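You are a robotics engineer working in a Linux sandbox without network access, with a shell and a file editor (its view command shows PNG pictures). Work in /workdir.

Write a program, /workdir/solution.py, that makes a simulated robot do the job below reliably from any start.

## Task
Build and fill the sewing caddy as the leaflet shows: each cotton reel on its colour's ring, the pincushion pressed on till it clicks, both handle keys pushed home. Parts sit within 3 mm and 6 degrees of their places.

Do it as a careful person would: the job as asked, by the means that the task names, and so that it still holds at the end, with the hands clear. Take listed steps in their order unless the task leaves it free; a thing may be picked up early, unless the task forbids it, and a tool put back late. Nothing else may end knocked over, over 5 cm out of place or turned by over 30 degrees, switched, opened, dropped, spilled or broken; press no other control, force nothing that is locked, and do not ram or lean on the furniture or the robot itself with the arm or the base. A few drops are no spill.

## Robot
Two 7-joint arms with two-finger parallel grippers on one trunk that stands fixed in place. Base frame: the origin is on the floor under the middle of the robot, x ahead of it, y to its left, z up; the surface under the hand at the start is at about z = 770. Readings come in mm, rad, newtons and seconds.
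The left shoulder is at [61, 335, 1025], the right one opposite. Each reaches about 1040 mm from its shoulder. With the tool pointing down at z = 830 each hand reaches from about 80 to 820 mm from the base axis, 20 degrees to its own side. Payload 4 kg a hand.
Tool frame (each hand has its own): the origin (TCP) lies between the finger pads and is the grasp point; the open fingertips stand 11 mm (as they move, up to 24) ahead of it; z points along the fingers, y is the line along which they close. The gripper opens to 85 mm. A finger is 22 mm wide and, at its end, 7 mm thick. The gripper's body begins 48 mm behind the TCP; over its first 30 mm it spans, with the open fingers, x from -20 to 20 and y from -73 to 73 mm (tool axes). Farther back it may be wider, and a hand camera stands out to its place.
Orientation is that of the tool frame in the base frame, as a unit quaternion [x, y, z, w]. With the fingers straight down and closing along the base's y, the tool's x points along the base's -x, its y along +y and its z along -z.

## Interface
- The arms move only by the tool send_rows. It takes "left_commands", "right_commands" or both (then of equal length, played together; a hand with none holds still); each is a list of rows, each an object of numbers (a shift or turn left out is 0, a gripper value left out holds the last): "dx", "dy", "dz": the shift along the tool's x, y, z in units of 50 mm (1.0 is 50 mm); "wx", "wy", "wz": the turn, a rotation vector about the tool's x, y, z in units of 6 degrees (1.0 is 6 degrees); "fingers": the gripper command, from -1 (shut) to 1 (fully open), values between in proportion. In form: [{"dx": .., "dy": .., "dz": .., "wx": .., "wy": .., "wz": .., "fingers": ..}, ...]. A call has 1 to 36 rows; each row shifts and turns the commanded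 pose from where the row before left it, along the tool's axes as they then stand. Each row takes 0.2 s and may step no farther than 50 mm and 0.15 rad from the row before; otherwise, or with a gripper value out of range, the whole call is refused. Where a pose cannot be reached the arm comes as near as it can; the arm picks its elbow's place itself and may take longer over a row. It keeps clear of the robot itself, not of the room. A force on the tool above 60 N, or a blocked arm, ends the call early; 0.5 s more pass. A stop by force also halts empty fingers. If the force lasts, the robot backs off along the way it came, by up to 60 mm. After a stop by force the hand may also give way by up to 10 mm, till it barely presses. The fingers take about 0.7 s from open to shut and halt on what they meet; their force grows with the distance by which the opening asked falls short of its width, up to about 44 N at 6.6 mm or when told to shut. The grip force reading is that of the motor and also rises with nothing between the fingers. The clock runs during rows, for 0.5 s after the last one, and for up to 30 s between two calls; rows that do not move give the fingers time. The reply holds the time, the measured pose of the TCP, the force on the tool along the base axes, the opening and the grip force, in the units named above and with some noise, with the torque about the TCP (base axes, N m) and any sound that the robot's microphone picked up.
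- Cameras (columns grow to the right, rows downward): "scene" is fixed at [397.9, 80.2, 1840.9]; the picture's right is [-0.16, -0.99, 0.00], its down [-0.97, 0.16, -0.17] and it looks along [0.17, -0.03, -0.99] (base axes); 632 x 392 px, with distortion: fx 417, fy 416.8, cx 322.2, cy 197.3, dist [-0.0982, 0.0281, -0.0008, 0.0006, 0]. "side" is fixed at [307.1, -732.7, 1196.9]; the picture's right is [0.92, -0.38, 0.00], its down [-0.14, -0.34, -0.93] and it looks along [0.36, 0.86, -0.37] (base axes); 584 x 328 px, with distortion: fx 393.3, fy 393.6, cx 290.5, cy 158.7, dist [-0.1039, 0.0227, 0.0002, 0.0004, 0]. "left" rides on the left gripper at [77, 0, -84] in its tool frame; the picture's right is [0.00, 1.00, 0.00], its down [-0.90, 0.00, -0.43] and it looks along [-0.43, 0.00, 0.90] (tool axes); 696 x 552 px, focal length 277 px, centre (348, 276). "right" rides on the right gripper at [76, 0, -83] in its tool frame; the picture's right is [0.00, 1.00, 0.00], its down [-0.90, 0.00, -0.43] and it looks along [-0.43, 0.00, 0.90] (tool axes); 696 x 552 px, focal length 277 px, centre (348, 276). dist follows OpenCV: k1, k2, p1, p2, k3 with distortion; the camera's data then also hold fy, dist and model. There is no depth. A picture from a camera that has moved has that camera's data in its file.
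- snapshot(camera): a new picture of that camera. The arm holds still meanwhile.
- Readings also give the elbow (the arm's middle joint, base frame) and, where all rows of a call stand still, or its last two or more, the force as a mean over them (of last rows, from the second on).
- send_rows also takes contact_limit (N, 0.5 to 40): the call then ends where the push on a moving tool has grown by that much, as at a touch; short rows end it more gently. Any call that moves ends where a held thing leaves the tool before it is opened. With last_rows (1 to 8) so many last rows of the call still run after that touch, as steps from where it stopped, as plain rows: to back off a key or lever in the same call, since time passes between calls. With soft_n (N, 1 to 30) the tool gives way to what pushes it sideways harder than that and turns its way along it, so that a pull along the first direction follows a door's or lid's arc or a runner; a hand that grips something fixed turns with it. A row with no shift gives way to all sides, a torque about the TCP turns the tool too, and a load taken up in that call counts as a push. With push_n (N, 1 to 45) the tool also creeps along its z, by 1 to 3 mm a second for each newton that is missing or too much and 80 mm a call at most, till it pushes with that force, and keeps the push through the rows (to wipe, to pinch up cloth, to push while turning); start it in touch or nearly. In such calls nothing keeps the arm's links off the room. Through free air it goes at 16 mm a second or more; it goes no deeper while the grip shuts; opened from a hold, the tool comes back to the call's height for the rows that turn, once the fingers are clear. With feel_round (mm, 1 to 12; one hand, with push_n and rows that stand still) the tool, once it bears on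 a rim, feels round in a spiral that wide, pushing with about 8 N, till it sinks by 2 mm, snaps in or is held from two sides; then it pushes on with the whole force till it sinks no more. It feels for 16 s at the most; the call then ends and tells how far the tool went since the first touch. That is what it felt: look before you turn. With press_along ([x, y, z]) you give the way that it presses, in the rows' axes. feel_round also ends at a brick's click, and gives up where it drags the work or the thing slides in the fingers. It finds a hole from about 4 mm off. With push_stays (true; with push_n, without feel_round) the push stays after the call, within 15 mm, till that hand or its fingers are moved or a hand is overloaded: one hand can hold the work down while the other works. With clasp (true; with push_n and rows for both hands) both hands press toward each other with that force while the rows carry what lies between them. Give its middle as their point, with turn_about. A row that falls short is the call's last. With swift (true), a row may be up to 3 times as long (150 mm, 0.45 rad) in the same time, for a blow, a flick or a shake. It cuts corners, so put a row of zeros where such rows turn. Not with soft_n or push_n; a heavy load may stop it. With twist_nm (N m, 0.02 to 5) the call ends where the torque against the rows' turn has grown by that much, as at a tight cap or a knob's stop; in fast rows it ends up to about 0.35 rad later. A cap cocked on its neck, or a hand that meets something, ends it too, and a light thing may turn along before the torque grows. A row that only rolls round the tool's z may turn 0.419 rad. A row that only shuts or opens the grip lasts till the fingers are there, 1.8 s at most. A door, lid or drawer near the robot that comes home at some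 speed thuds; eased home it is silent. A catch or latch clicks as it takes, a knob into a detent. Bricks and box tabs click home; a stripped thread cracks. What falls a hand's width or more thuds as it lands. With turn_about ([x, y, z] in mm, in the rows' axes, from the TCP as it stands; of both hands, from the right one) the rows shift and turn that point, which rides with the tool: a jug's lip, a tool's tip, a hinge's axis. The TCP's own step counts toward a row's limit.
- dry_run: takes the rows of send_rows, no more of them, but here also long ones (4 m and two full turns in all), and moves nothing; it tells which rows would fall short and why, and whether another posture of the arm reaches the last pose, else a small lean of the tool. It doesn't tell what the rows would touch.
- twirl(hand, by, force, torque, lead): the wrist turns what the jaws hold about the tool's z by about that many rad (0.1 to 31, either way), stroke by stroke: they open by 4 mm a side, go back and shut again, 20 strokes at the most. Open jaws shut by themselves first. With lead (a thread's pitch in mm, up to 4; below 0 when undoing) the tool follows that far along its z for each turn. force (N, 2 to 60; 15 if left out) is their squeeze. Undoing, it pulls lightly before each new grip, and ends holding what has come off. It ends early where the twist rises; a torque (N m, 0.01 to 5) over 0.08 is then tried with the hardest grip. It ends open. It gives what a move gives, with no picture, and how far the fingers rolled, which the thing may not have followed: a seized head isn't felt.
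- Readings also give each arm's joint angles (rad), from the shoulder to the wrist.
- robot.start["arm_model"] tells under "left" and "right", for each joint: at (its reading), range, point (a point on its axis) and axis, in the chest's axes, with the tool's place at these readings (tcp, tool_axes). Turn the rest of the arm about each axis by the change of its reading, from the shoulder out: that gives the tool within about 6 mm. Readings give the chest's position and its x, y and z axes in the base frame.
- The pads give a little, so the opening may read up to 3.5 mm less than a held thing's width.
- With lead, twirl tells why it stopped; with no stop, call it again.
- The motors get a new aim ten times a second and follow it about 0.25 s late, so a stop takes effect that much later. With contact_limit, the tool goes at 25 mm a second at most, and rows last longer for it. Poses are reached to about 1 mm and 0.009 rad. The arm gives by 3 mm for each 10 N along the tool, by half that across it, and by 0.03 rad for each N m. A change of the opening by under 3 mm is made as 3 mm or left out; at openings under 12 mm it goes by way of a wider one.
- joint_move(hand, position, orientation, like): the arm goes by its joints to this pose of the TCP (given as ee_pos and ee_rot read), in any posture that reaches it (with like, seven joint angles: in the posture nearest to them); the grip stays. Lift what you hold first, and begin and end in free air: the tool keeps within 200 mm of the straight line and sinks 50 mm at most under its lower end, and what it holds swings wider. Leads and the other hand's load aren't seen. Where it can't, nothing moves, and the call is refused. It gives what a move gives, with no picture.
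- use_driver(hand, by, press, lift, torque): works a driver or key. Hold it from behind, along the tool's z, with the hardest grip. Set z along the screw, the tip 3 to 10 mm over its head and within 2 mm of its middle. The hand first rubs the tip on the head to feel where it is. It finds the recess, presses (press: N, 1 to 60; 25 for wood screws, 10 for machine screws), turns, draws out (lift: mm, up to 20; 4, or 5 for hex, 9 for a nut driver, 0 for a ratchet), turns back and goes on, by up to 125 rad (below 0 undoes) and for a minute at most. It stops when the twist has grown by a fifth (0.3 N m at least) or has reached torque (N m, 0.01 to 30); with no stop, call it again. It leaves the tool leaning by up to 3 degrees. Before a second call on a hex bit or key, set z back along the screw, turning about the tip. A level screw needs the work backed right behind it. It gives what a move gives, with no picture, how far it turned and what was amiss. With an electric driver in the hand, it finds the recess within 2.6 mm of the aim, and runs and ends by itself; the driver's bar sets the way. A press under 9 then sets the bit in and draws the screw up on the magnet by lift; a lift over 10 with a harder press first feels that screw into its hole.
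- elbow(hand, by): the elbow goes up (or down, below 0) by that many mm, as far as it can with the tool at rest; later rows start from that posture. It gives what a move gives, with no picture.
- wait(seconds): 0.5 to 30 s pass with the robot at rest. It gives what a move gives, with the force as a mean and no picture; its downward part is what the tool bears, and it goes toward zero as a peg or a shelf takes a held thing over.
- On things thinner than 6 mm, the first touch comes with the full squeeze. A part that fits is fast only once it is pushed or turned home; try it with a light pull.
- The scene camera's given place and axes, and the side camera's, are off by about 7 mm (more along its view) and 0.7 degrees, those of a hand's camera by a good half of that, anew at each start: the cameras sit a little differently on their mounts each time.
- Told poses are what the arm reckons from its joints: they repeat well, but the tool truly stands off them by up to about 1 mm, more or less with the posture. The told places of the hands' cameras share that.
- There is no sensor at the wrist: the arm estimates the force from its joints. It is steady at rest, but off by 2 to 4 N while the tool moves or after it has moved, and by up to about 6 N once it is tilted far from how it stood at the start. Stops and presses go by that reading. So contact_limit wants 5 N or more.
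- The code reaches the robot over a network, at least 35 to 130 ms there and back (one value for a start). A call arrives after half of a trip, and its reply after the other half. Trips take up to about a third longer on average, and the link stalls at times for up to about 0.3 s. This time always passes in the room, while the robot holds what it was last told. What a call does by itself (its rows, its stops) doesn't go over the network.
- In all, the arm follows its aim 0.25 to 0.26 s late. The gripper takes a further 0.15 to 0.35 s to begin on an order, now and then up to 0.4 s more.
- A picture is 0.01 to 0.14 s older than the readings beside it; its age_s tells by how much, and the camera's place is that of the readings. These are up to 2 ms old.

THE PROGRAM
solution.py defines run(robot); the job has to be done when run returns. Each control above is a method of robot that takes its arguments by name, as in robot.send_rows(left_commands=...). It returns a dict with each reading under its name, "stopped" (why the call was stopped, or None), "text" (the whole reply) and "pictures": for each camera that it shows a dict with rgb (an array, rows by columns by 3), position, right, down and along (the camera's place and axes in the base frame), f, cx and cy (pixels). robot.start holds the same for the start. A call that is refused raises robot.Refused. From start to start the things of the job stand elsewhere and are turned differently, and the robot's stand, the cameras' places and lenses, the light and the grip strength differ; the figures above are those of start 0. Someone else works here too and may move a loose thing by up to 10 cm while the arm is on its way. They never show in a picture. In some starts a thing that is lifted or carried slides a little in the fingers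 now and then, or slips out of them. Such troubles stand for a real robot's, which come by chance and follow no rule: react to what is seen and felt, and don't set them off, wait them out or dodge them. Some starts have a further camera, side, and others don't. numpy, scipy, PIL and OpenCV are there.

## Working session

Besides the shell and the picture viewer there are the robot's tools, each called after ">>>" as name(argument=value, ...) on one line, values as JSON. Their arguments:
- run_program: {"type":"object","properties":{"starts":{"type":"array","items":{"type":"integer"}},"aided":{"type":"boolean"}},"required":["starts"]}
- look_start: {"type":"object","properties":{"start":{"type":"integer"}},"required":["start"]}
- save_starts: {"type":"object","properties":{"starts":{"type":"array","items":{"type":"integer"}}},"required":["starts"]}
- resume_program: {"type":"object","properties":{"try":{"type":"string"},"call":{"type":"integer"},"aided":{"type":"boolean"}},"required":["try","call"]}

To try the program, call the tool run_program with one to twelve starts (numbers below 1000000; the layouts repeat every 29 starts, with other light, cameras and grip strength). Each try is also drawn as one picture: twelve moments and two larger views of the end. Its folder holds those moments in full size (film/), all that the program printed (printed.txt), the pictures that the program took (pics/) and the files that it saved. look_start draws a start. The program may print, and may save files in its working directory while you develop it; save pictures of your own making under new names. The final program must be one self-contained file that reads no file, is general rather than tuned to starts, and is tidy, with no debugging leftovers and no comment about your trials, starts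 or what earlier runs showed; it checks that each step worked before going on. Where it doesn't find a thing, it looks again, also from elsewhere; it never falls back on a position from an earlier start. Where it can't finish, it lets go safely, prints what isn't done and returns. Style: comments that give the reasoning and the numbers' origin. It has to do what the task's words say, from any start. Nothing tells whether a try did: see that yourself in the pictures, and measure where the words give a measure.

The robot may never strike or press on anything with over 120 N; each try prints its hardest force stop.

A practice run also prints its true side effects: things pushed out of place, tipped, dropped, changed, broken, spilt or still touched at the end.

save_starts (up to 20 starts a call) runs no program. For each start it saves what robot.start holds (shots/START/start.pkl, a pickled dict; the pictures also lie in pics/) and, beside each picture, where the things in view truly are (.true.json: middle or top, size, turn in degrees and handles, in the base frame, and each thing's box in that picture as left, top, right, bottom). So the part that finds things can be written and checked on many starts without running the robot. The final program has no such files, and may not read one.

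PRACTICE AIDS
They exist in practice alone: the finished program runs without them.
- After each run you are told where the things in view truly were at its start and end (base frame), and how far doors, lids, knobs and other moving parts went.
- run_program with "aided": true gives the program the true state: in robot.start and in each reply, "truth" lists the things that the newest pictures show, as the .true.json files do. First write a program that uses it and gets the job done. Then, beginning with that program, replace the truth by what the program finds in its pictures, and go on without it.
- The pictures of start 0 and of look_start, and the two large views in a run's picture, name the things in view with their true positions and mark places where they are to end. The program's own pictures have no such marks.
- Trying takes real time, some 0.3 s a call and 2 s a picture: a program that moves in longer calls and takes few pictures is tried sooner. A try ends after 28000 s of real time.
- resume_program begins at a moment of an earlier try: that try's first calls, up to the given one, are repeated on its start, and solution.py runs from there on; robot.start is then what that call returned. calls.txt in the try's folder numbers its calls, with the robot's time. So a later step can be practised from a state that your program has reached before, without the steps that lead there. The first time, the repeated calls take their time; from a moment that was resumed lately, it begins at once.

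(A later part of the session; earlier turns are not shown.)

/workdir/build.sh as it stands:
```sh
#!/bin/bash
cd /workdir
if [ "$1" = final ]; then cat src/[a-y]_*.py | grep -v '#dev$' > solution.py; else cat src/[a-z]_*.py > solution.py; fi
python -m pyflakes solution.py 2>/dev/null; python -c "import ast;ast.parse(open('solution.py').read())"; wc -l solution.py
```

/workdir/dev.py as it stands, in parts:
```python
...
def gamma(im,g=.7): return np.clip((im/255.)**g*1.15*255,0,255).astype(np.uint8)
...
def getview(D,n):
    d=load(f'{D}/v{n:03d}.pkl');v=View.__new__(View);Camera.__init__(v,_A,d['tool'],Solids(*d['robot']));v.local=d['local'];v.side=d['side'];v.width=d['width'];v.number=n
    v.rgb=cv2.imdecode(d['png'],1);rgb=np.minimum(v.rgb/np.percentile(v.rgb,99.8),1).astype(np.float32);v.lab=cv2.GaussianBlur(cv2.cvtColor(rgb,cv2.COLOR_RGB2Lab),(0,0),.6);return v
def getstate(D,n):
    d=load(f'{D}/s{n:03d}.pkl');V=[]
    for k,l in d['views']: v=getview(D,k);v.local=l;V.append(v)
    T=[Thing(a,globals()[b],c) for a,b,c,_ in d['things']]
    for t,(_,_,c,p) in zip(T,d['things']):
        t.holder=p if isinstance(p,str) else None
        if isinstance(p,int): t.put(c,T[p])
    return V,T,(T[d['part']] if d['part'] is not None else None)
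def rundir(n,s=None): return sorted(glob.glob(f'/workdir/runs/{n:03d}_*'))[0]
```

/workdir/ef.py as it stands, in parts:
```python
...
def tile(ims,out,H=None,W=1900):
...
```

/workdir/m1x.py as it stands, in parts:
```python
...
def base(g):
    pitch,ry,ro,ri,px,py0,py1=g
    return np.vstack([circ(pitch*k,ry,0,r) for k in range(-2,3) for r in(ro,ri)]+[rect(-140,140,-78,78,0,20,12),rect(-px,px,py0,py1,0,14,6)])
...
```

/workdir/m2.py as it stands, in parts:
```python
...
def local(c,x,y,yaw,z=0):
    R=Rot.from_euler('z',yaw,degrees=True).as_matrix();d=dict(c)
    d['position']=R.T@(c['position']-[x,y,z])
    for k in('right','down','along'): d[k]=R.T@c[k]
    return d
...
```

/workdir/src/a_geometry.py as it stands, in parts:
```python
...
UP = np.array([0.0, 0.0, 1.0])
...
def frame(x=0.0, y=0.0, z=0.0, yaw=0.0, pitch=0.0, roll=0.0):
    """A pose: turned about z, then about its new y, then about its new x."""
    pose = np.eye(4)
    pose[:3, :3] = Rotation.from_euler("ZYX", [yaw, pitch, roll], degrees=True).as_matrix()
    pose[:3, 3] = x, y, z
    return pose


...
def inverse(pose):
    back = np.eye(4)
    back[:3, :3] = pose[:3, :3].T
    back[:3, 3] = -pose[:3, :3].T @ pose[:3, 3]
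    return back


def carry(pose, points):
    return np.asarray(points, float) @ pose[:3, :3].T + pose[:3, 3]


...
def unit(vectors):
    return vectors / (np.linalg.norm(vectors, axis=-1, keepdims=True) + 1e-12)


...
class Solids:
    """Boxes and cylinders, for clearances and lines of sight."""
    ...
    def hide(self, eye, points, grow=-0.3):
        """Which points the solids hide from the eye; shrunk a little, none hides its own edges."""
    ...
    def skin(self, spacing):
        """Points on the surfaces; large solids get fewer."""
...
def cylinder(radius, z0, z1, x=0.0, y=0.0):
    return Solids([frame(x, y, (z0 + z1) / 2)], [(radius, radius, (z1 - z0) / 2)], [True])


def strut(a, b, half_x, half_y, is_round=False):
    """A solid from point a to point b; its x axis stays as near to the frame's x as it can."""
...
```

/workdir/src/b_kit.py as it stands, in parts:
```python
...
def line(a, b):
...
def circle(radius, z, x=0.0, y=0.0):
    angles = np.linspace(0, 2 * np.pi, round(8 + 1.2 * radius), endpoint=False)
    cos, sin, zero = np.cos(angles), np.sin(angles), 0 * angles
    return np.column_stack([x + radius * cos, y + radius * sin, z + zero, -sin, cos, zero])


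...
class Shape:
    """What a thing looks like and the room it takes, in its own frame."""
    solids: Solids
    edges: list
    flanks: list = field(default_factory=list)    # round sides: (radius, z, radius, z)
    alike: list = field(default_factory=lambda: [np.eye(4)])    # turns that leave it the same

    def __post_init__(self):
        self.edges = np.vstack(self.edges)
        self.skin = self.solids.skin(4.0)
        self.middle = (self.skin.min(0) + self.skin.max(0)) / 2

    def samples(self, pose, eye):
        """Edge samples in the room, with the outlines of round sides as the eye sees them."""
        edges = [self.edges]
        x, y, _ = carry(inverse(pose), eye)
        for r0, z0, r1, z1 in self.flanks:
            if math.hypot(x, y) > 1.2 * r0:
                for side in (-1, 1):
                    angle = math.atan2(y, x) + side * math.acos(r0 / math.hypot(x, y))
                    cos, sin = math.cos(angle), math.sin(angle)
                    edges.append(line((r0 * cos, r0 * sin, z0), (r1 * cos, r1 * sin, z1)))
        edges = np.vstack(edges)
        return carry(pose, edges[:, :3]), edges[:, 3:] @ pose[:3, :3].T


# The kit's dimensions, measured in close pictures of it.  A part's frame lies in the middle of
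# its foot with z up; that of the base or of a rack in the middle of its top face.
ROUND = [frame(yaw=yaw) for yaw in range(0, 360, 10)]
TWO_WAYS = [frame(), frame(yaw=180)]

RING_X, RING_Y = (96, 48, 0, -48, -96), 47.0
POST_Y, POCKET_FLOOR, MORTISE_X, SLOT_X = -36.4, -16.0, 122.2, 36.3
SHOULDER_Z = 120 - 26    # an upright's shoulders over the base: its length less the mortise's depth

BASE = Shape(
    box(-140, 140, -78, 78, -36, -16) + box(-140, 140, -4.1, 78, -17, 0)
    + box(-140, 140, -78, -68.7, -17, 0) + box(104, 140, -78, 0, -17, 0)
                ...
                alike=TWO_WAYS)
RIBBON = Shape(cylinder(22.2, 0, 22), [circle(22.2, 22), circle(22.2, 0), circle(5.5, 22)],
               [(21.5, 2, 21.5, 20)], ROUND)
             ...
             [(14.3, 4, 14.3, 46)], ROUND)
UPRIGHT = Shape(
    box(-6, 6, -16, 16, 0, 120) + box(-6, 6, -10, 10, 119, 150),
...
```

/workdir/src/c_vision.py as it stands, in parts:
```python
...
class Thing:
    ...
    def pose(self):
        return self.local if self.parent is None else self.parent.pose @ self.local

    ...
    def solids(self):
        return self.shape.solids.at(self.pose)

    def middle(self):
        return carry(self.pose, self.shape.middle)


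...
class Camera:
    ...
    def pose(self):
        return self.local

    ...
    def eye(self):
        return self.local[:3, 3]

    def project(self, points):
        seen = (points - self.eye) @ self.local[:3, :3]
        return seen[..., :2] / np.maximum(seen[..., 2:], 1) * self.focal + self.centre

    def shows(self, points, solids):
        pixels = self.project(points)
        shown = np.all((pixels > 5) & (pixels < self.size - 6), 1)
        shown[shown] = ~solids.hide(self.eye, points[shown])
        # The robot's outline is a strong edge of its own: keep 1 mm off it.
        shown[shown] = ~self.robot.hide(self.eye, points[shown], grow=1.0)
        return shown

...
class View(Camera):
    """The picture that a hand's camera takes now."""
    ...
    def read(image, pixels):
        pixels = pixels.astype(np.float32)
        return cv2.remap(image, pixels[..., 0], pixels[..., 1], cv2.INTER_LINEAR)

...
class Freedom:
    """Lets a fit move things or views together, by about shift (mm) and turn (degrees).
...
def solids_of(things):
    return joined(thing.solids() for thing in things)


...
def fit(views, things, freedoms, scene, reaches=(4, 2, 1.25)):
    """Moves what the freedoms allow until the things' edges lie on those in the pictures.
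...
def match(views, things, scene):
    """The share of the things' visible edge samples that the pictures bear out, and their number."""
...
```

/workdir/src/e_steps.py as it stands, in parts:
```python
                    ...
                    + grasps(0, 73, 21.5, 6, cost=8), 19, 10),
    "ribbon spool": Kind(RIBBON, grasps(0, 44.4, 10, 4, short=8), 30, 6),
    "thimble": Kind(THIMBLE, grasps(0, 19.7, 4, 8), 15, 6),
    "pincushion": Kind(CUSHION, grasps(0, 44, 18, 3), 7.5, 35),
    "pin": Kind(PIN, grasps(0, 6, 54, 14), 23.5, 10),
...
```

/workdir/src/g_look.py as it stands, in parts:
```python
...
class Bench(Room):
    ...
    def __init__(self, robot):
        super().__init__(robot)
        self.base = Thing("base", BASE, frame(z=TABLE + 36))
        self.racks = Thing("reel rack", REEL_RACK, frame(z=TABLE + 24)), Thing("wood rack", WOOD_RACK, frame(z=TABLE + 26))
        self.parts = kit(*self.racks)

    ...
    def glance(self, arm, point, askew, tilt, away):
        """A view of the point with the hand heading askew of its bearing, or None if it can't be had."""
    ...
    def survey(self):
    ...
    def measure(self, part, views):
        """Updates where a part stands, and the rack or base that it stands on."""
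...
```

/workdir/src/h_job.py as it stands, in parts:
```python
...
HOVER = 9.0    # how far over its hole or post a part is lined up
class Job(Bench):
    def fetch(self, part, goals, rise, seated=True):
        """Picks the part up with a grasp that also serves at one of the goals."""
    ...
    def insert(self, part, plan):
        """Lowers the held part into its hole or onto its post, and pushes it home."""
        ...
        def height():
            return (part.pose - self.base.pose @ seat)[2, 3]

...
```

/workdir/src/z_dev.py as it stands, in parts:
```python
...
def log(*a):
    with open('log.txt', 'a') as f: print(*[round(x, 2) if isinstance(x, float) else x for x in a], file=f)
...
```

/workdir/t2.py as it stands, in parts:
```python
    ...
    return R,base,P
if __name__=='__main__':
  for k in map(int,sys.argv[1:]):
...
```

View /workdir/tmp/o.png

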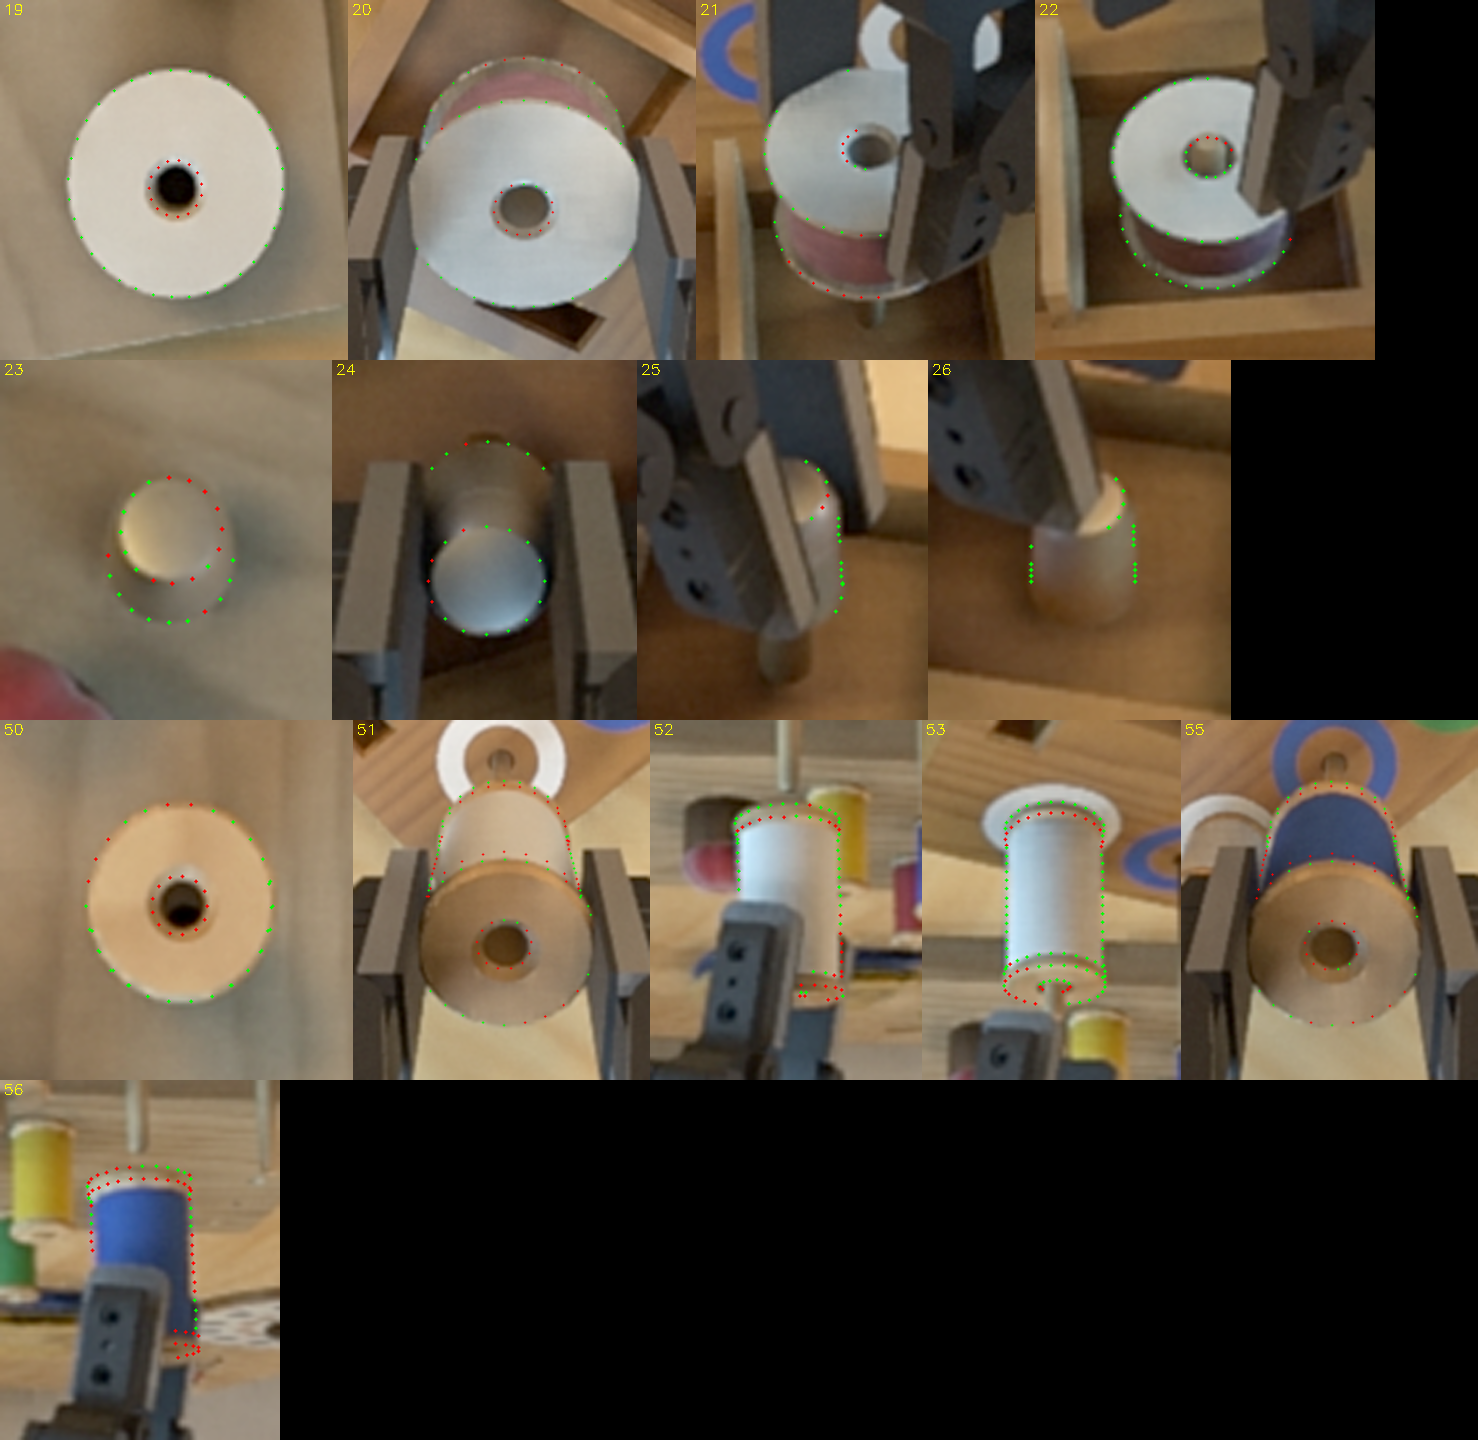

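```bash
cd /workdir; cat > prof.py <<'E'
from dev import *
# (r,z) edge response of round parts over many views
def profile(D,name,states,rs,zs,parent=None,held=False):
    num=np.zeros((len(zs),len(rs)));den=num.copy();fn=num.copy();fd=num.copy()
    a=np.linspace(0,2*np.pi,36,endpoint=False)
    for n in states:
        V,T,p=getstate(D,n)
        for t in T:
            if t.name!=name or bool(t.holder)!=held or (parent and (t.parent is None or t.parent.name!=parent)): continue
            oth=solids_of([x for x in T if x is not t])
            for v in V:
                dist=np.linalg.norm(t.middle()-v.eye)
                if dist>260 or not v.shows(t.middle()[None],Solids())[0]: continue
                w=(200/dist)**2
                R,Z,A=np.meshgrid(rs,zs,a);P=np.stack([R*np.cos(A),R*np.sin(A),Z],-1).reshape(-1,3);W=np.stack([-np.sin(A),np.cos(A),0*A],-1).reshape(-1,3)
                def resp(P,W,own):
                    P=carry(t.pose,P);W=W@t.pose[:3,:3].T
                    ok=v.shows(P,oth)
                    if own: ok&=~t.solids().hide(v.eye,P,grow=-1.6)
                    u=v.project(P);tt=unit(v.project(P+.1*W)-u);nn=np.column_stack([-tt[:,1],tt[:,0]])
                    u=u.reshape(len(zs),-1,2);nn=nn.reshape(u.shape)
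                    g=np.linalg.norm(v.read(v.lab,u+.5*nn)-v.read(v.lab,u-.5*nn),axis=-1).reshape(-1)
                    return np.minimum(g,12)*ok*w,ok*w
                g,o=resp(P,W,True);num+=g.reshape(R.shape).sum(2);den+=o.reshape(R.shape).sum(2)
                x,y,_=carry(inverse(t.pose),v.eye)
                if math.hypot(x,y)>70:
                    R,Z,S=np.meshgrid(rs,zs,[-1,1]);A=math.atan2(y,x)+S*np.arccos(R/math.hypot(x,y))
                    g,o=resp(np.stack([R*np.cos(A),R*np.sin(A),Z],-1).reshape(-1,3),np.tile([0,0,1.],(R.size,1)),False)
                    fn+=g.reshape(R.shape).sum(2);fd+=o.reshape(R.shape).sum(2)
    return num/(den+3),fn/(fd+.5)
def draw(M,rs,zs,s=10):
    im=cv2.applyColorMap(np.clip(M/M.max()*255,0,255).astype(np.uint8)[::-1],cv2.COLORMAP_TURBO);k=s*(rs[1]-rs[0])
    im=cv2.resize(im,None,fx=k,fy=s*(zs[1]-zs[0]),interpolation=cv2.INTER_LINEAR)
    for z in range(0,int(zs[-1]),5): y=int(im.shape[0]-(z-zs[0]+.125)*s);cv2.line(im,(0,y),(12,y),(255,255,255));cv2.putText(im,str(z),(12,y+4),0,.35,(255,255,255))
    for r in range(5,int(rs[-1])+1,5): x=int((r-rs[0]+.125)*s);cv2.line(im,(x,0),(x,10),(255,255,255));cv2.putText(im,str(r),(x-6,20),0,.35,(255,255,255))
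    return im
def peaks(M,rs,zs,n=8):
    from scipy.ndimage import maximum_filter
    I=np.argwhere((M==maximum_filter(M,7))&(M>0));I=sorted(I,key=lambda i:-M[tuple(i)])[:n]
    return [(float(rs[j]),float(zs[i]),round(float(M[i,j]),1)) for i,j in I]
if __name__=='__main__':
    D=rundir(10);S=sorted(int(f[-7:-4]) for f in glob.glob(D+'/s*.pkl'));ims=[]
    for name,par,R,H,st in (('reel','base',18,56,[s for s in S if s>52]),('reel','reel rack',18,56,[s for s in S if s<70]),('ribbon spool','base',25,28,[s for s in S if s>21][::2]),('thimble','base',13,28,[s for s in S if s>25][::1]),('pincushion','reel rack',25,52,[s for s in S if s<25])):
        rs=np.arange(1,R,.25);zs=np.arange(-3,H,.25)
        C,F=profile(D,name,st,rs,zs,par);ims+=[draw(C,rs,zs),draw(F,rs,zs)]
        print(name,par,peaks(C,rs,zs));print('  flank',[(z,float(rs[np.argmax(F[np.searchsorted(zs,z)])])) for z in range(1,H-3,3)],flush=True)
    tile(ims,'tmp/o.png',W=1900)
E
time python prof.py
```

```text
reel base [(5.5, 52.0, 9.3), (3.5, 49.75, 8.2), (15.0, 51.0, 8.1), (12.5, 2.5, 7.7), (15.0, -0.5, 7.2), (14.25, -1.75, 7.1), (13.25, 45.25, 6.9), (15.0, 1.0, 6.7)]
  flank [(1, 13.25), (4, 13.5), (7, 13.75), (10, 13.5), (13, 14.0), (16, 14.0), (19, 14.0), (22, 14.25), (25, 14.25), (28, 14.0), (31, 14.0), (34, 13.75), (37, 13.75), (40, 14.0), (43, 14.5), (46, 14.75), (49, 4.75), (52, 5.5)]
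reel reel rack [(3.75, 50.0, 11.5), (13.5, 5.0, 9.6), (11.5, 2.0, 9.4), (15.0, 50.25, 8.1), (12.75, 45.25, 8.0), (5.25, 52.5, 7.7)]
  flank [(1, 13.5), (4, 13.5), (7, 13.75), (10, 13.75), (13, 13.75), (16, 13.75), (19, 13.75), (22, 13.75), (25, 13.75), (28, 13.75), (31, 13.75), (34, 13.75), (37, 13.75), (40, 14.0), (43, 14.25), (46, 2.75), (49, 3.5), (52, 3.5)]
ribbon spool base [(22.25, 23.75, 11.7), (6.25, 24.25, 10.4), (21.5, 0.0, 8.1), (22.25, 6.5, 8.0), (20.75, 17.5, 7.4), (4.25, 26.0, 7.0), (21.75, 12.0, 6.6), (2.5, 27.75, 6.5)]
  flank [(1, 22.0), (4, 22.25), (7, 21.25), (10, 21.25), (13, 21.25), (16, 21.25), (19, 21.75), (22, 22.0)]
thimble base [(6.75, 22.5, 11.4), (10.25, 6.5, 3.8), (10.25, 4.75, 3.7), (3.25, 22.5, 2.7)]
  flank [(1, 10.25), (4, 10.0), (7, 9.75), (10, 5.0), (13, 5.25), (16, 5.75), (19, 6.5), (22, 7.0)]
pincushion reel rack [(11.25, 38.75, 2.0), (13.25, 38.5, 1.8), (15.75, 38.5, 1.6), (5.5, 47.0, 1.3), (18.0, 35.5, 1.3), (18.0, 37.0, 1.3), (19.75, 0.0, 1.3), (17.25, 27.5, 1.3)]
  flank [(1, 11.5), (4, 11.0), (7, 6.25), (10, 8.0), (13, 6.5), (16, 2.25), (19, 2.5), (22, 5.0), (25, 8.25), (28, 24.5), (31, 21.0), (34, 11.0), (37, 1.0), (40, 2.75), (43, 10.0), (46, 24.75)]
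real	1m26.268s
user	2m39.746s
sys	0m6.011s
```

View /workdir/tmp/o.png

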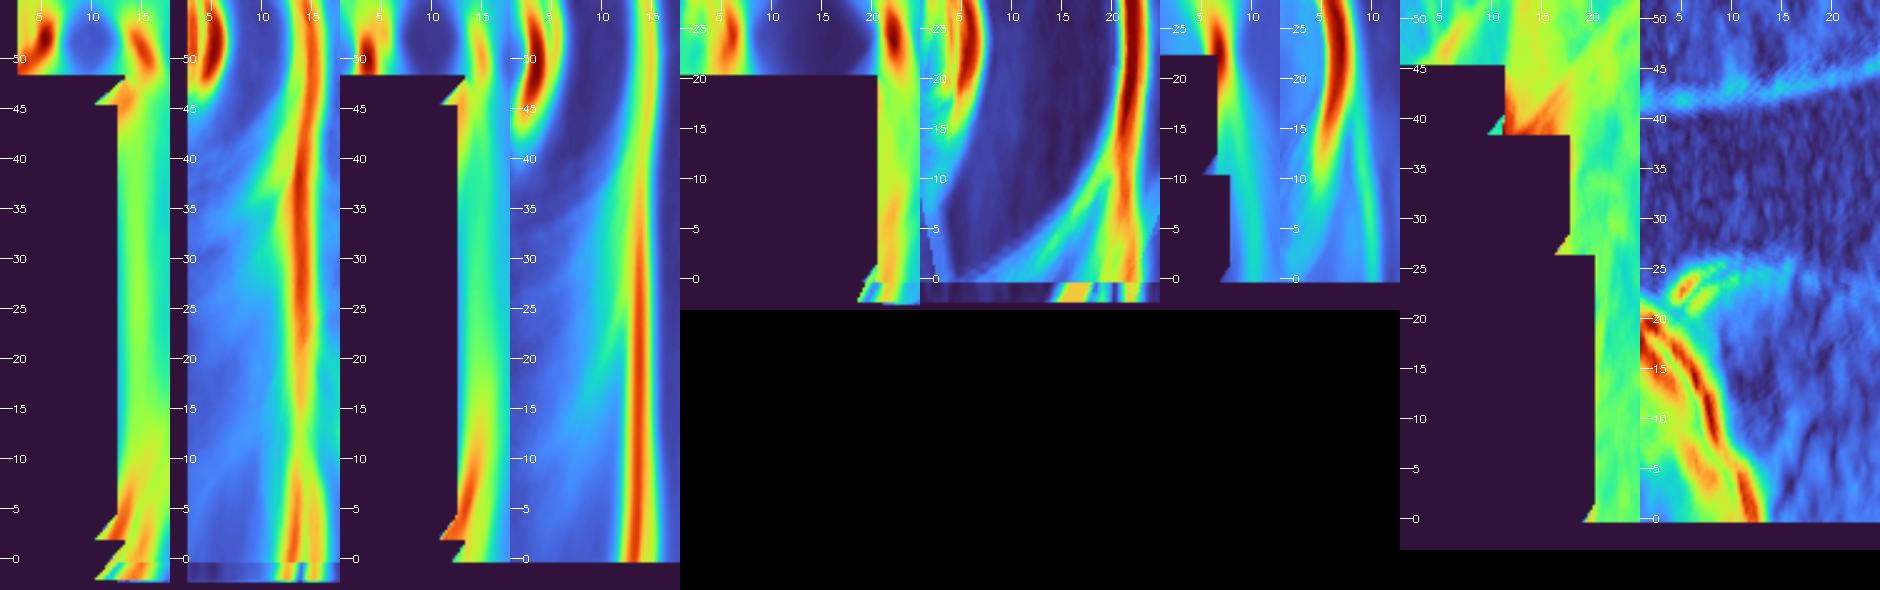

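```bash
cd /workdir; cat > v2.py <<'E'
from dev import *
D=rundir(int(sys.argv[1]));ims=[]
for n in map(int,sys.argv[2:]):
    im=gamma(getview(D,n).rgb[:,:,::-1]).copy();cv2.putText(im,str(n),(3,18),0,.7,(0,255,255),2);ims.append(cv2.resize(im,None,fx=.68,fy=.68,interpolation=cv2.INTER_AREA))
tile(ims,'tmp/o.png',W=1500)
E
python v2.py 10 19 21 22 23 25 27; L=runs/010_start0/log.txt; n=$(grep -n '===== thimble' $L | cut -d: -f1); sed -n "$n,+14p" $L | cut -c1-200
```

```text
===== thimble
plan thimble left tilt 15 w 19.7 cost 0.0 head -59 -30
   . r 13  [ 430.4 -390.3 1039.4] err [ 0.2 -0.1 -0.5] 0.43 F [-0.8  0.9  0.7] w 50.0 0.2 room 99 elb 6 q [ 1.9 -0.1  1.   0.2] t 150.7 204 
   . l 11  [ 432.5 -191.7  897.4] err [0.2 0.4 0.5] 0.13 F [ 1.1  1.1 -0.9] w 30.0 0.1 room 112 elb 12 q [ 1.3 -0.1  0.8  0.2] t 153.8 207 
   view 23 left
measure thimble [ 0.6 27. ] (-0.27 -95.21 -0.00 | -0.00 0.01 0.01) (array([  0.94, 118.  ]), '(570.85 -248.77 793.81 | -79.06 -0.01 0.06)')
   . l 5  [ 474.9 -262.6  853.8] err [-0.2  0.4  0.3] 0.28 F [ 0.7  0.1 -0.1] w 30.0 0.0 room 67 elb 9 q [ 0.9 -0.1  1.   0.2] t 155.9 209 
   . l 3 {'contact_limit': 10} [ 475.6 -263.6  828.3] err [ 0.5 -0.6 -0.8] 0.23 F [ 0.  -0.4  0.7] w 30.0 0.1 room 72 elb 10 q [ 1.  -0.1  0.9  0.2] t 157.4 211 
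   . l 1 {'contact_limit': 8} [ 474.7 -262.2  823.6] err [-0.4  0.8 -0.5] 0.23 F [ 1.1 -1.3  1. ] w 30.0 0.0 room 74 elb 10 q [ 1.  -0.1  0.9  0.2] t 158.2 212 
   . l 1 {'contact_limit': 8} [ 475.9 -263.3  825.1] err [ 0.8 -0.3  1. ] 0.49 F [ 1.7  0.4 -0.1] w 30.0 0.1 room 69 elb 10 q [ 1.  -0.1  0.9  0.2] t 159.0 212 
   . l 1 {'contact_limit': 8} [ 474.4 -263.3  824. ] err [-0.7 -0.3 -0.1] 0.23 F [ 0.5  0.3 -1.1] w 30.0 0.0 room 73 elb 10 q [ 1.  -0.1  0.9  0.2] t 159.8 213 
   . l 1 {'contact_limit': 8} [ 475.6 -262.5  824. ] err [ 0.5  0.5 -0.1] 0.27 F [-0.4  0.4 -1.7] w 30.0 0.1 room 71 elb 9 q [ 1.  -0.1  0.9  0.2] t 160.6 214 
   . l 1  [ 475.7 -262.4  823.9]  F [-0.3  0.5 -1.6] w 18.1 44.0 room 71 elb 9 q [ 1.  -0.1  0.9  0.2] t 161.9 215 
   . l 1  [ 475.7 -262.5  823.9]  F [-0.2  0.5 -1.7] w 18.1 44.2 room 71 elb 9 q [ 1.  -0.1  0.9  0.2] t 162.7 216 
   . l 6  [ 475.6 -262.   859. ] err [-0.1  0.5  0.1] 0.00 F [ 1.5  0.5 -2. ] w 18.1 44.4 room 66 elb 8 q [ 0.9 -0.1  1.   0.2] t 164.5 218 
```

View /workdir/tmp/o.png

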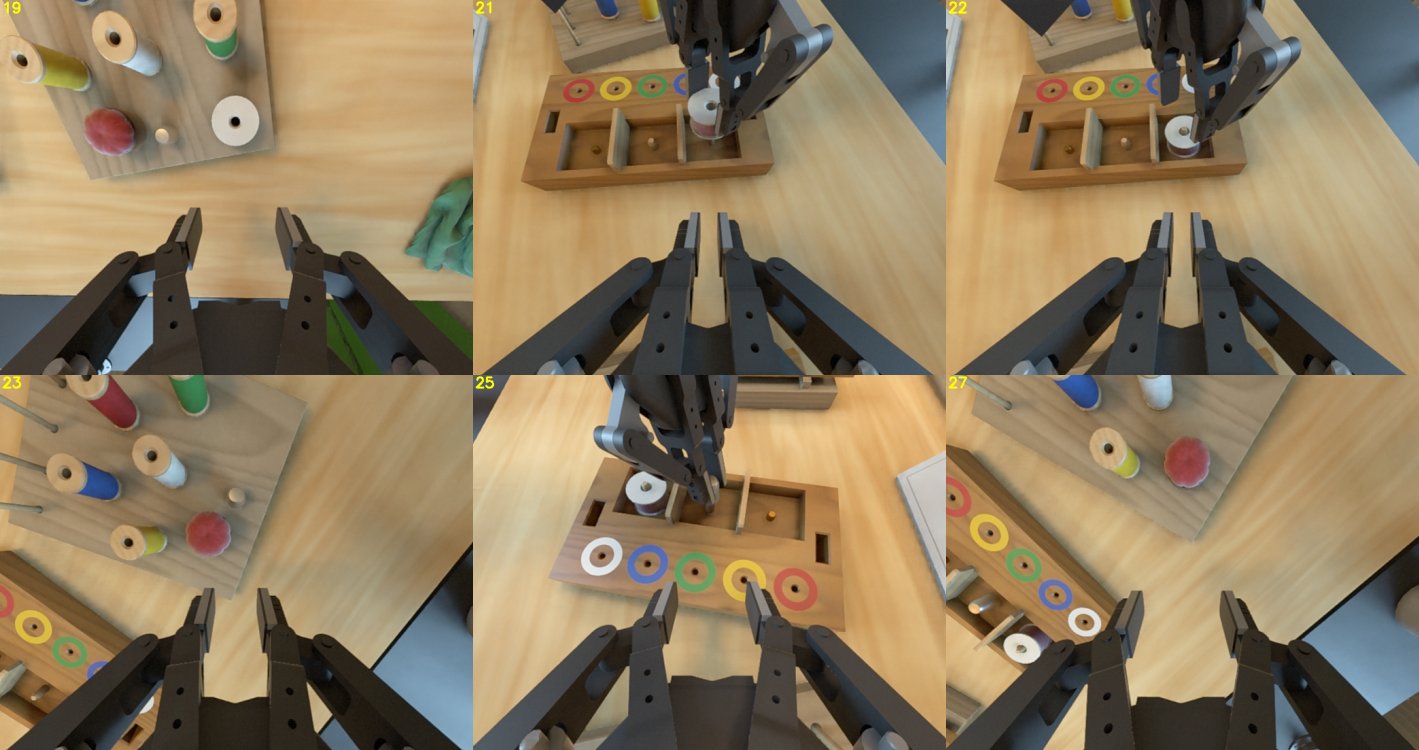

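```bash
cd /workdir; python - <<'E'
from dev import *
D=rundir(10);V,T,p=getstate(D,19);rr=[t for t in T if t.name=='reel rack'][0]
ims=[]
def crop(rgb,v,lab):
    g=np.stack(np.meshgrid(np.arange(-130,130,.75),np.arange(150,-150,-.75),20),-1)[:,:,0]
    im=gamma(View.read(rgb[:,:,::-1].copy(),v.project(carry(rr.pose,g)))).copy()
    for x in (-72,0,72): cv2.circle(im,(int((x+130)/.75),int((150+95)/.75)),3,(0,255,0),-1)
    cv2.putText(im,lab,(3,18),0,.7,(0,255,255),2);ims.append(im)
for n in (0,3,5,6,8,9,12,13,19,23,27,50):
    v=getview(D,n);crop(v.rgb,v,str(n))
tile(ims,'tmp/o.png',W=1400)
E
ls runs/010_start0/film | head -20
```

```text
00_0s.png
01_37s.png
02_66s.png
03_101s.png
04_147s.png
05_204s.png
06_253s.png
07_349s.png
08_480s.png
09_630s.png
10_705s.png
11_783s.png
```

View /workdir/tmp/o.png

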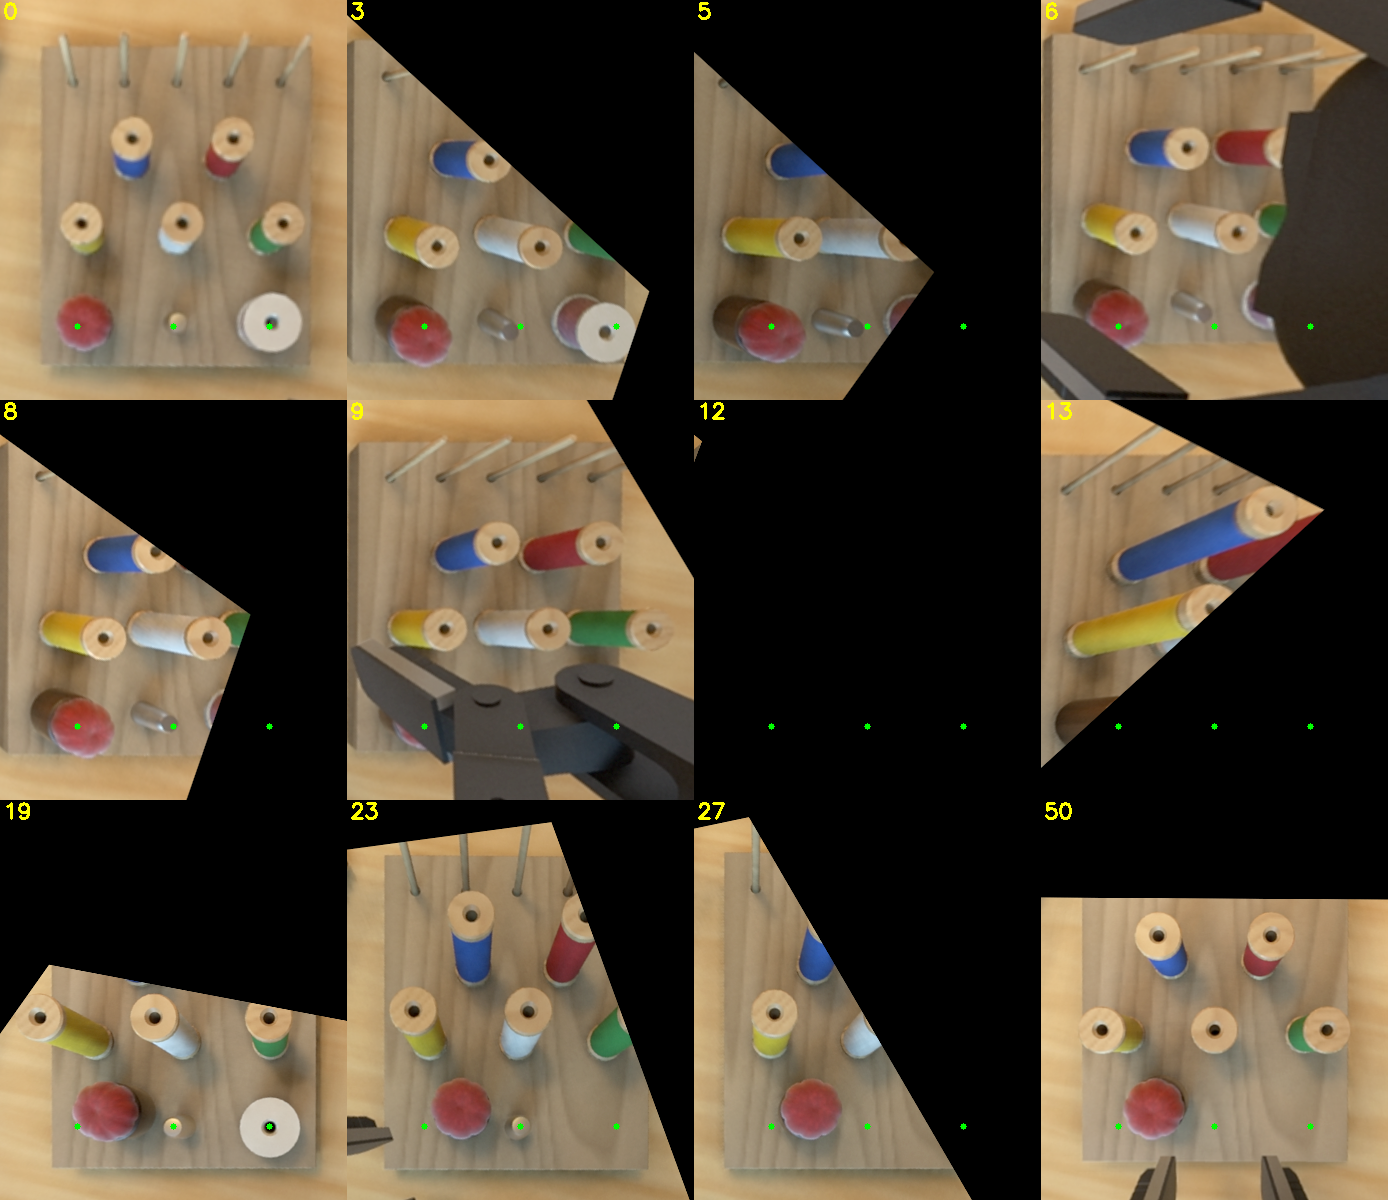

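```bash
cd /workdir; python - <<'E'
from dev import *
D=rundir(10);S=sorted(int(f[-7:-4]) for f in glob.glob(D+'/s*.pkl'))
ims=[]
for name,lo,hi in (('pincushion',19,92),('thimble',11,92)):
    C=[]
    for n in S:
        if not lo<=n<=hi: continue
        V,T,p=getstate(D,n);t=[x for x in T if x.name==name][0]
        if name=='pincushion': t.local=frame(-42,-83)
        for v in V:
            d=t.middle()-v.eye;el=math.degrees(math.asin(-unit(d)[2]))
            ok=v.shows(carry(t.pose,t.shape.skin*[1.2,1.2,1]),solids_of([x for x in T if x is not t])).mean()
            if ok>.7: C.append((np.linalg.norm(d)*(1+el/60),v,t,el,np.linalg.norm(d)))
    C.sort(key=lambda c:c[0])
    for _,v,t,el,d in C[:5]:
        # virtual camera looking straight at the part
        z=unit(t.middle()-v.eye);x=unit(np.cross(z,UP));y=np.cross(z,x);h=36 if name=='pincushion' else 20
        g=np.linspace(-h,h,360);P=t.middle()+g[None,:,None]*x+g[:,None,None]*y
        im=gamma(cv2.remap(v.rgb[:,:,::-1].copy(),*np.moveaxis(v.project(P).astype(np.float32),-1,0),cv2.INTER_CUBIC)).copy()
        cv2.putText(im,'%d el%.0f d%.0f'%(v.number,el,d),(3,18),0,.6,(0,255,255),1);ims.append(im)
tile(ims,'tmp/o.png',W=1800)
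E
```

```text
(no output)
```

View /workdir/tmp/o.png

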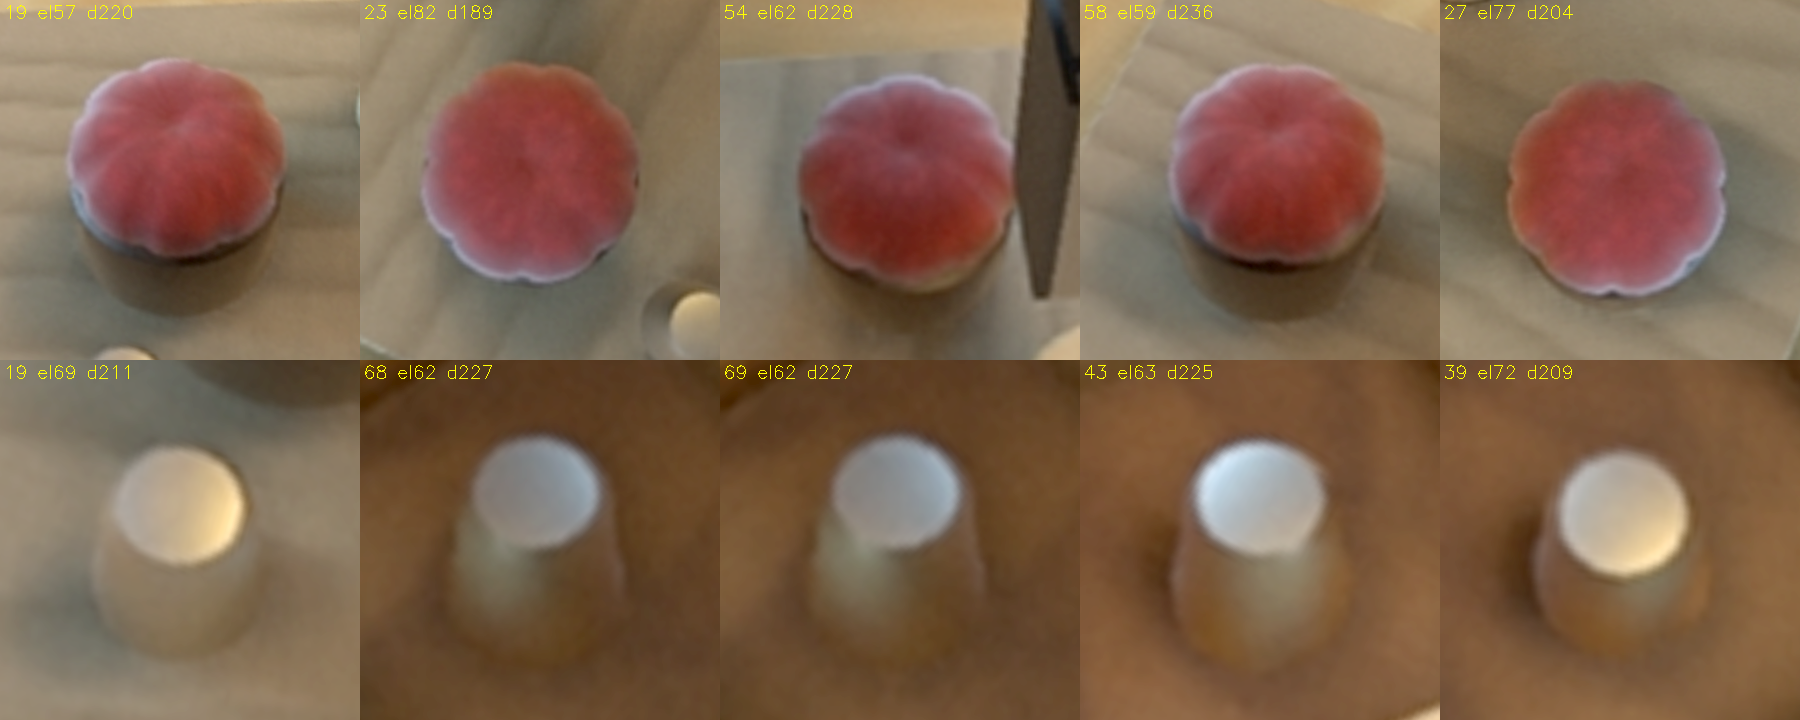

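```bash
cd /workdir; python - <<'E'
s=open('src/b_kit.py').read()
old=s[s.index("    flanks: list = field"):s.index("# The kit's dimensions")]
new='''    flanks: list = field(default_factory=list)    # round sides: (radius, z, radius, z)
    domes: list = field(default_factory=list)     # ellipsoids: (radius, half height, z)
    alike: list = field(default_factory=lambda: [np.eye(4)])    # turns that leave it the same

    def __post_init__(self):
        self.edges = np.vstack(self.edges)
        self.skin = self.solids.skin(4.0)
        self.middle = (self.skin.min(0) + self.skin.max(0)) / 2

    def samples(self, pose, eye):
        """Edge samples in the room, with the outlines of round sides as the eye sees them."""
        edges = [self.edges]
        x, y, z = carry(inverse(pose), eye)
        for r0, z0, r1, z1 in self.flanks:
            # A cone's outline lies where the eye's tangents touch it at the eye's own height.
            share = (r0 + (r1 - r0) * (z - z0) / (z1 - z0)) / math.hypot(x, y)
            for side in (-1, 1) if abs(share) < 0.85 else ():
                angle = math.atan2(y, x) + side * math.acos(share)
                cos, sin = math.cos(angle), math.sin(angle)
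                edges.append(line((r0 * cos, r0 * sin, z0), (r1 * cos, r1 * sin, z1)))
        for radius, half, middle in self.domes:
            # Scaled to a ball of radius 1, a dome's outline is a circle.
            scale = np.array([radius, radius, half])
            seen = np.array([x, y, z - middle]) / scale
            ring = circle(radius, 0) / [radius, radius, 1, 1, 1, 1]
            axes = strut((0, 0, 0), seen, 1, 1).poses[0, :3, :3].T
            points = (ring[:, :3] @ axes * math.sqrt(1 - 1 / (seen @ seen)) + seen / (seen @ seen)) * scale
            edges.append(np.hstack([points + middle * UP, unit(ring[:, 3:] @ axes * scale)]))
        edges = np.vstack(edges)
        return carry(pose, edges[:, :3]), edges[:, 3:] @ pose[:3, :3].T


'''
s=s.replace(old,new)
old=s[s.index("RIBBON = Shape"):s.index("UPRIGHT = Shape")]
new='''RIBBON = Shape(cylinder(22.2, 0, 2) + cylinder(21.2, 1, 23) + cylinder(22.2, 22, 24),
               [circle(*ring) for ring in ((22.2, 0), (21.2, 2), (21.2, 22), (22.2, 24), (6.2, 0), (6.2, 24))],
               [(21.2, 2, 21.2, 22)], alike=ROUND)
THIMBLE = Shape(cylinder(9.6, 0, 8) + cylinder(8.4, 7, 16) + cylinder(6.8, 15, 23),
                [circle(10.2, 0), circle(6.8, 23)], [(10.2, 0, 7.8, 21)], alike=ROUND)
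CUSHION = Shape(cylinder(22, 0, 28) + cylinder(18, 27, 41) + cylinder(12, 40, 45),
                [circle(22, 0), circle(22, 28)], [(22, 0, 22, 28)], [(21, 12, 36)], ROUND)
PIN = Shape(cylinder(3, 0, 85), [circle(2.6, 0.5), circle(2.6, 84.5)], [(3, 2, 3, 83)], alike=ROUND)
REEL = Shape(cylinder(15, 0.5, 5) + cylinder(13.7, 0, 52) + cylinder(15, 47, 51.5),
             [circle(*ring) for ring in ((15, 0.8), (13.7, 5), (13.7, 47), (15, 51.2), (5.5, 0), (5.5, 52))],
             [(13.7, 5, 13.7, 47)], alike=ROUND)
'''
s=s.replace(old,new)
open('src/b_kit.py','w').write(s)
E
cat > t4.py <<'E'
from dev import *
D=rundir(10);S=sorted(int(f[-7:-4]) for f in glob.glob(D+'/s*.pkl'))
# cushion: joint fit over views + dome parameter scan
VV=[]
for n in (19,23,27,50,54,58,62,66):
    V,T,p=getstate(D,n);t=[x for x in T if x.name=='pincushion'][0];t.local=frame(-42,-83);VV.append((V,T,t))
def ev(shape):
    o=[]
    for V,T,t in VV:
        t.shape=shape;t.local=frame(-42,-83);fit(V,[t],[Freedom([t],(3,3,.01),0)],T,(6,4,2,1.5));o.append((*t.local[:2,3],*match(V,[t],T)))
    return np.array(o)
for r,h,z in ((21,12,36),(20.5,12,36),(20.5,12,34),(20.5,14,33),(21,14,32),(21,12,33),(21,10,35),(20,12,36)):
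    o=ev(Shape(CUSHION.solids,[circle(22,0),circle(22,28)],[(22,0,22,28)],[(r,h,z)],ROUND));print(r,h,z,o.mean(0),o[:,:2].std(0))
print(o)
E
python t4.py
python - <<'E'
from dev import *
D=rundir(10)
for n in (19,20,22,23,24,26,50,51,53,54,55,57,58,59,61,62,63,65,66,67,69):
    V,T,p=getstate(D,n);a=p.pose
    fit(V,[p],[Freedom([p],(1,1,2),(.5,.5,0))],T,(3,2,1.25));print(n,p.name,[np.round(match([v],[p],T),2) for v in V],(p.pose-a)[:3,3])
E
```

```text
21 12 36 [-43.366 -81.248   0.418  78.875] [0.911 1.571]
20.5 12 36 [-43.518 -81.083   0.458  78.75 ] [0.748 1.839]
20.5 12 34 [-43.653 -81.239   0.511  76.5  ] [0.45  1.619]
20.5 14 33 [-43.742 -81.335   0.547  76.   ] [0.47  1.495]
21 14 32 [-43.935 -81.539   0.547  74.375] [0.612 1.392]
21 12 33 [-43.802 -81.49    0.508  76.   ] [0.478 1.517]
21 10 35 [-43.361 -81.352   0.455  79.   ] [0.926 1.803]
20 12 36 [-43.434 -81.135   0.472  77.875] [0.767 1.831]
[[-41.748 -83.44    0.324  96.   ]
 [-43.67  -83.002   0.553  74.   ]
 [-44.088 -83.433   0.505  77.   ]
 [-42.982 -80.281   0.394  98.   ]
 [-43.733 -78.294   0.453  81.   ]
 [-44.44  -80.088   0.413  96.   ]
 [-43.592 -79.45    0.457  76.   ]
 [-43.218 -81.093   0.672  25.   ]]
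19 ribbon spool [array([ 0.91, 50.  ])] [ 0.019 -0.037 -1.593]
20 ribbon spool [array([ 0.63, 84.  ]), array([ 0.7, 48. ])] [-0.112 -0.041 -1.839]
22 ribbon spool [array([ 0.66, 71.  ])] [-0.155  0.116 -1.563]
23 thimble [array([ 0.65, 16.  ])] [ 0.292 -0.157 -0.535]
24 thimble [array([ 0.81, 24.  ]), array([ 0.73, 19.  ])] [-0.168 -0.023  1.256]
26 thimble [array([ 0.85, 20.  ])] [0.243 0.164 0.64 ]
50 reel [array([ 0.8, 41. ])] [ 0.108 -0.11  -2.565]
51 reel [array([ 0.7, 81. ]), array([ 0.7, 63. ])] [ 0.241 -0.118 -0.794]
53 reel [array([ 0.79, 91.  ])] [-0.143 -0.259 -0.964]
54 reel [array([ 0.82, 41.  ])] [ 0.108 -0.125 -0.36 ]
55 reel [array([ 0.71, 81.  ]), array([ 0.72, 57.  ])] [ 0.331 -0.237  0.51 ]
57 reel [array([ 0.76, 92.  ])] [ 0.469 -1.192 -1.875]
58 reel [array([ 0.8, 41. ])] [ 0.053 -0.04  -0.767]
59 reel [array([ 0.68, 79.  ]), array([ 0.81, 57.  ])] [ 0.101 -0.508 -0.849]
61 reel [array([ 0.72, 94.  ])] [ 0.307 -1.083 -1.242]
62 reel [array([ 0.82, 41.  ])] [ 0.091 -0.071 -0.83 ]
63 reel [array([ 0.66, 79.  ]), array([ 0.73, 55.  ])] [-0.133 -0.06  -0.282]
65 reel [array([ 0.78, 95.  ])] [ 0.195 -0.631 -1.022]
66 reel [array([ 0.82, 41.  ])] [ 0.114 -0.114  0.323]
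67 reel [array([ 0.68, 79.  ]), array([ 0.82, 62.  ])] [0.556 0.056 2.415]
69 reel [array([ 0.74, 74.  ])] [-0.122 -0.597 -2.139]
```

```bash
cd /workdir; sed -i 's/\[(21, 12, 36)\], ROUND)/[(20.7, 13.5, 33)], ROUND)/' src/b_kit.py; cat > src/z_exp.py <<'E'
def _build(self):
    log('START', time.time())
    self.survey()
    part = [p for p in self.parts if p.shape is CUSHION][0]
    arm = self.arms[1]
    for a, t, d in ((-40, 60, 200), (10, 65, 200), (50, 55, 200)):
        v = self.glance(arm, part.middle(), a, t, d)
        if v: self.measure(part, [v])
    plan = self.fetch(part, [self.base.pose @ part.seat], part.kind.travel + HOVER)
    self.insert(part, plan)
Job.build = _build
E
./build.sh
```

```text
1381 solution.py
```

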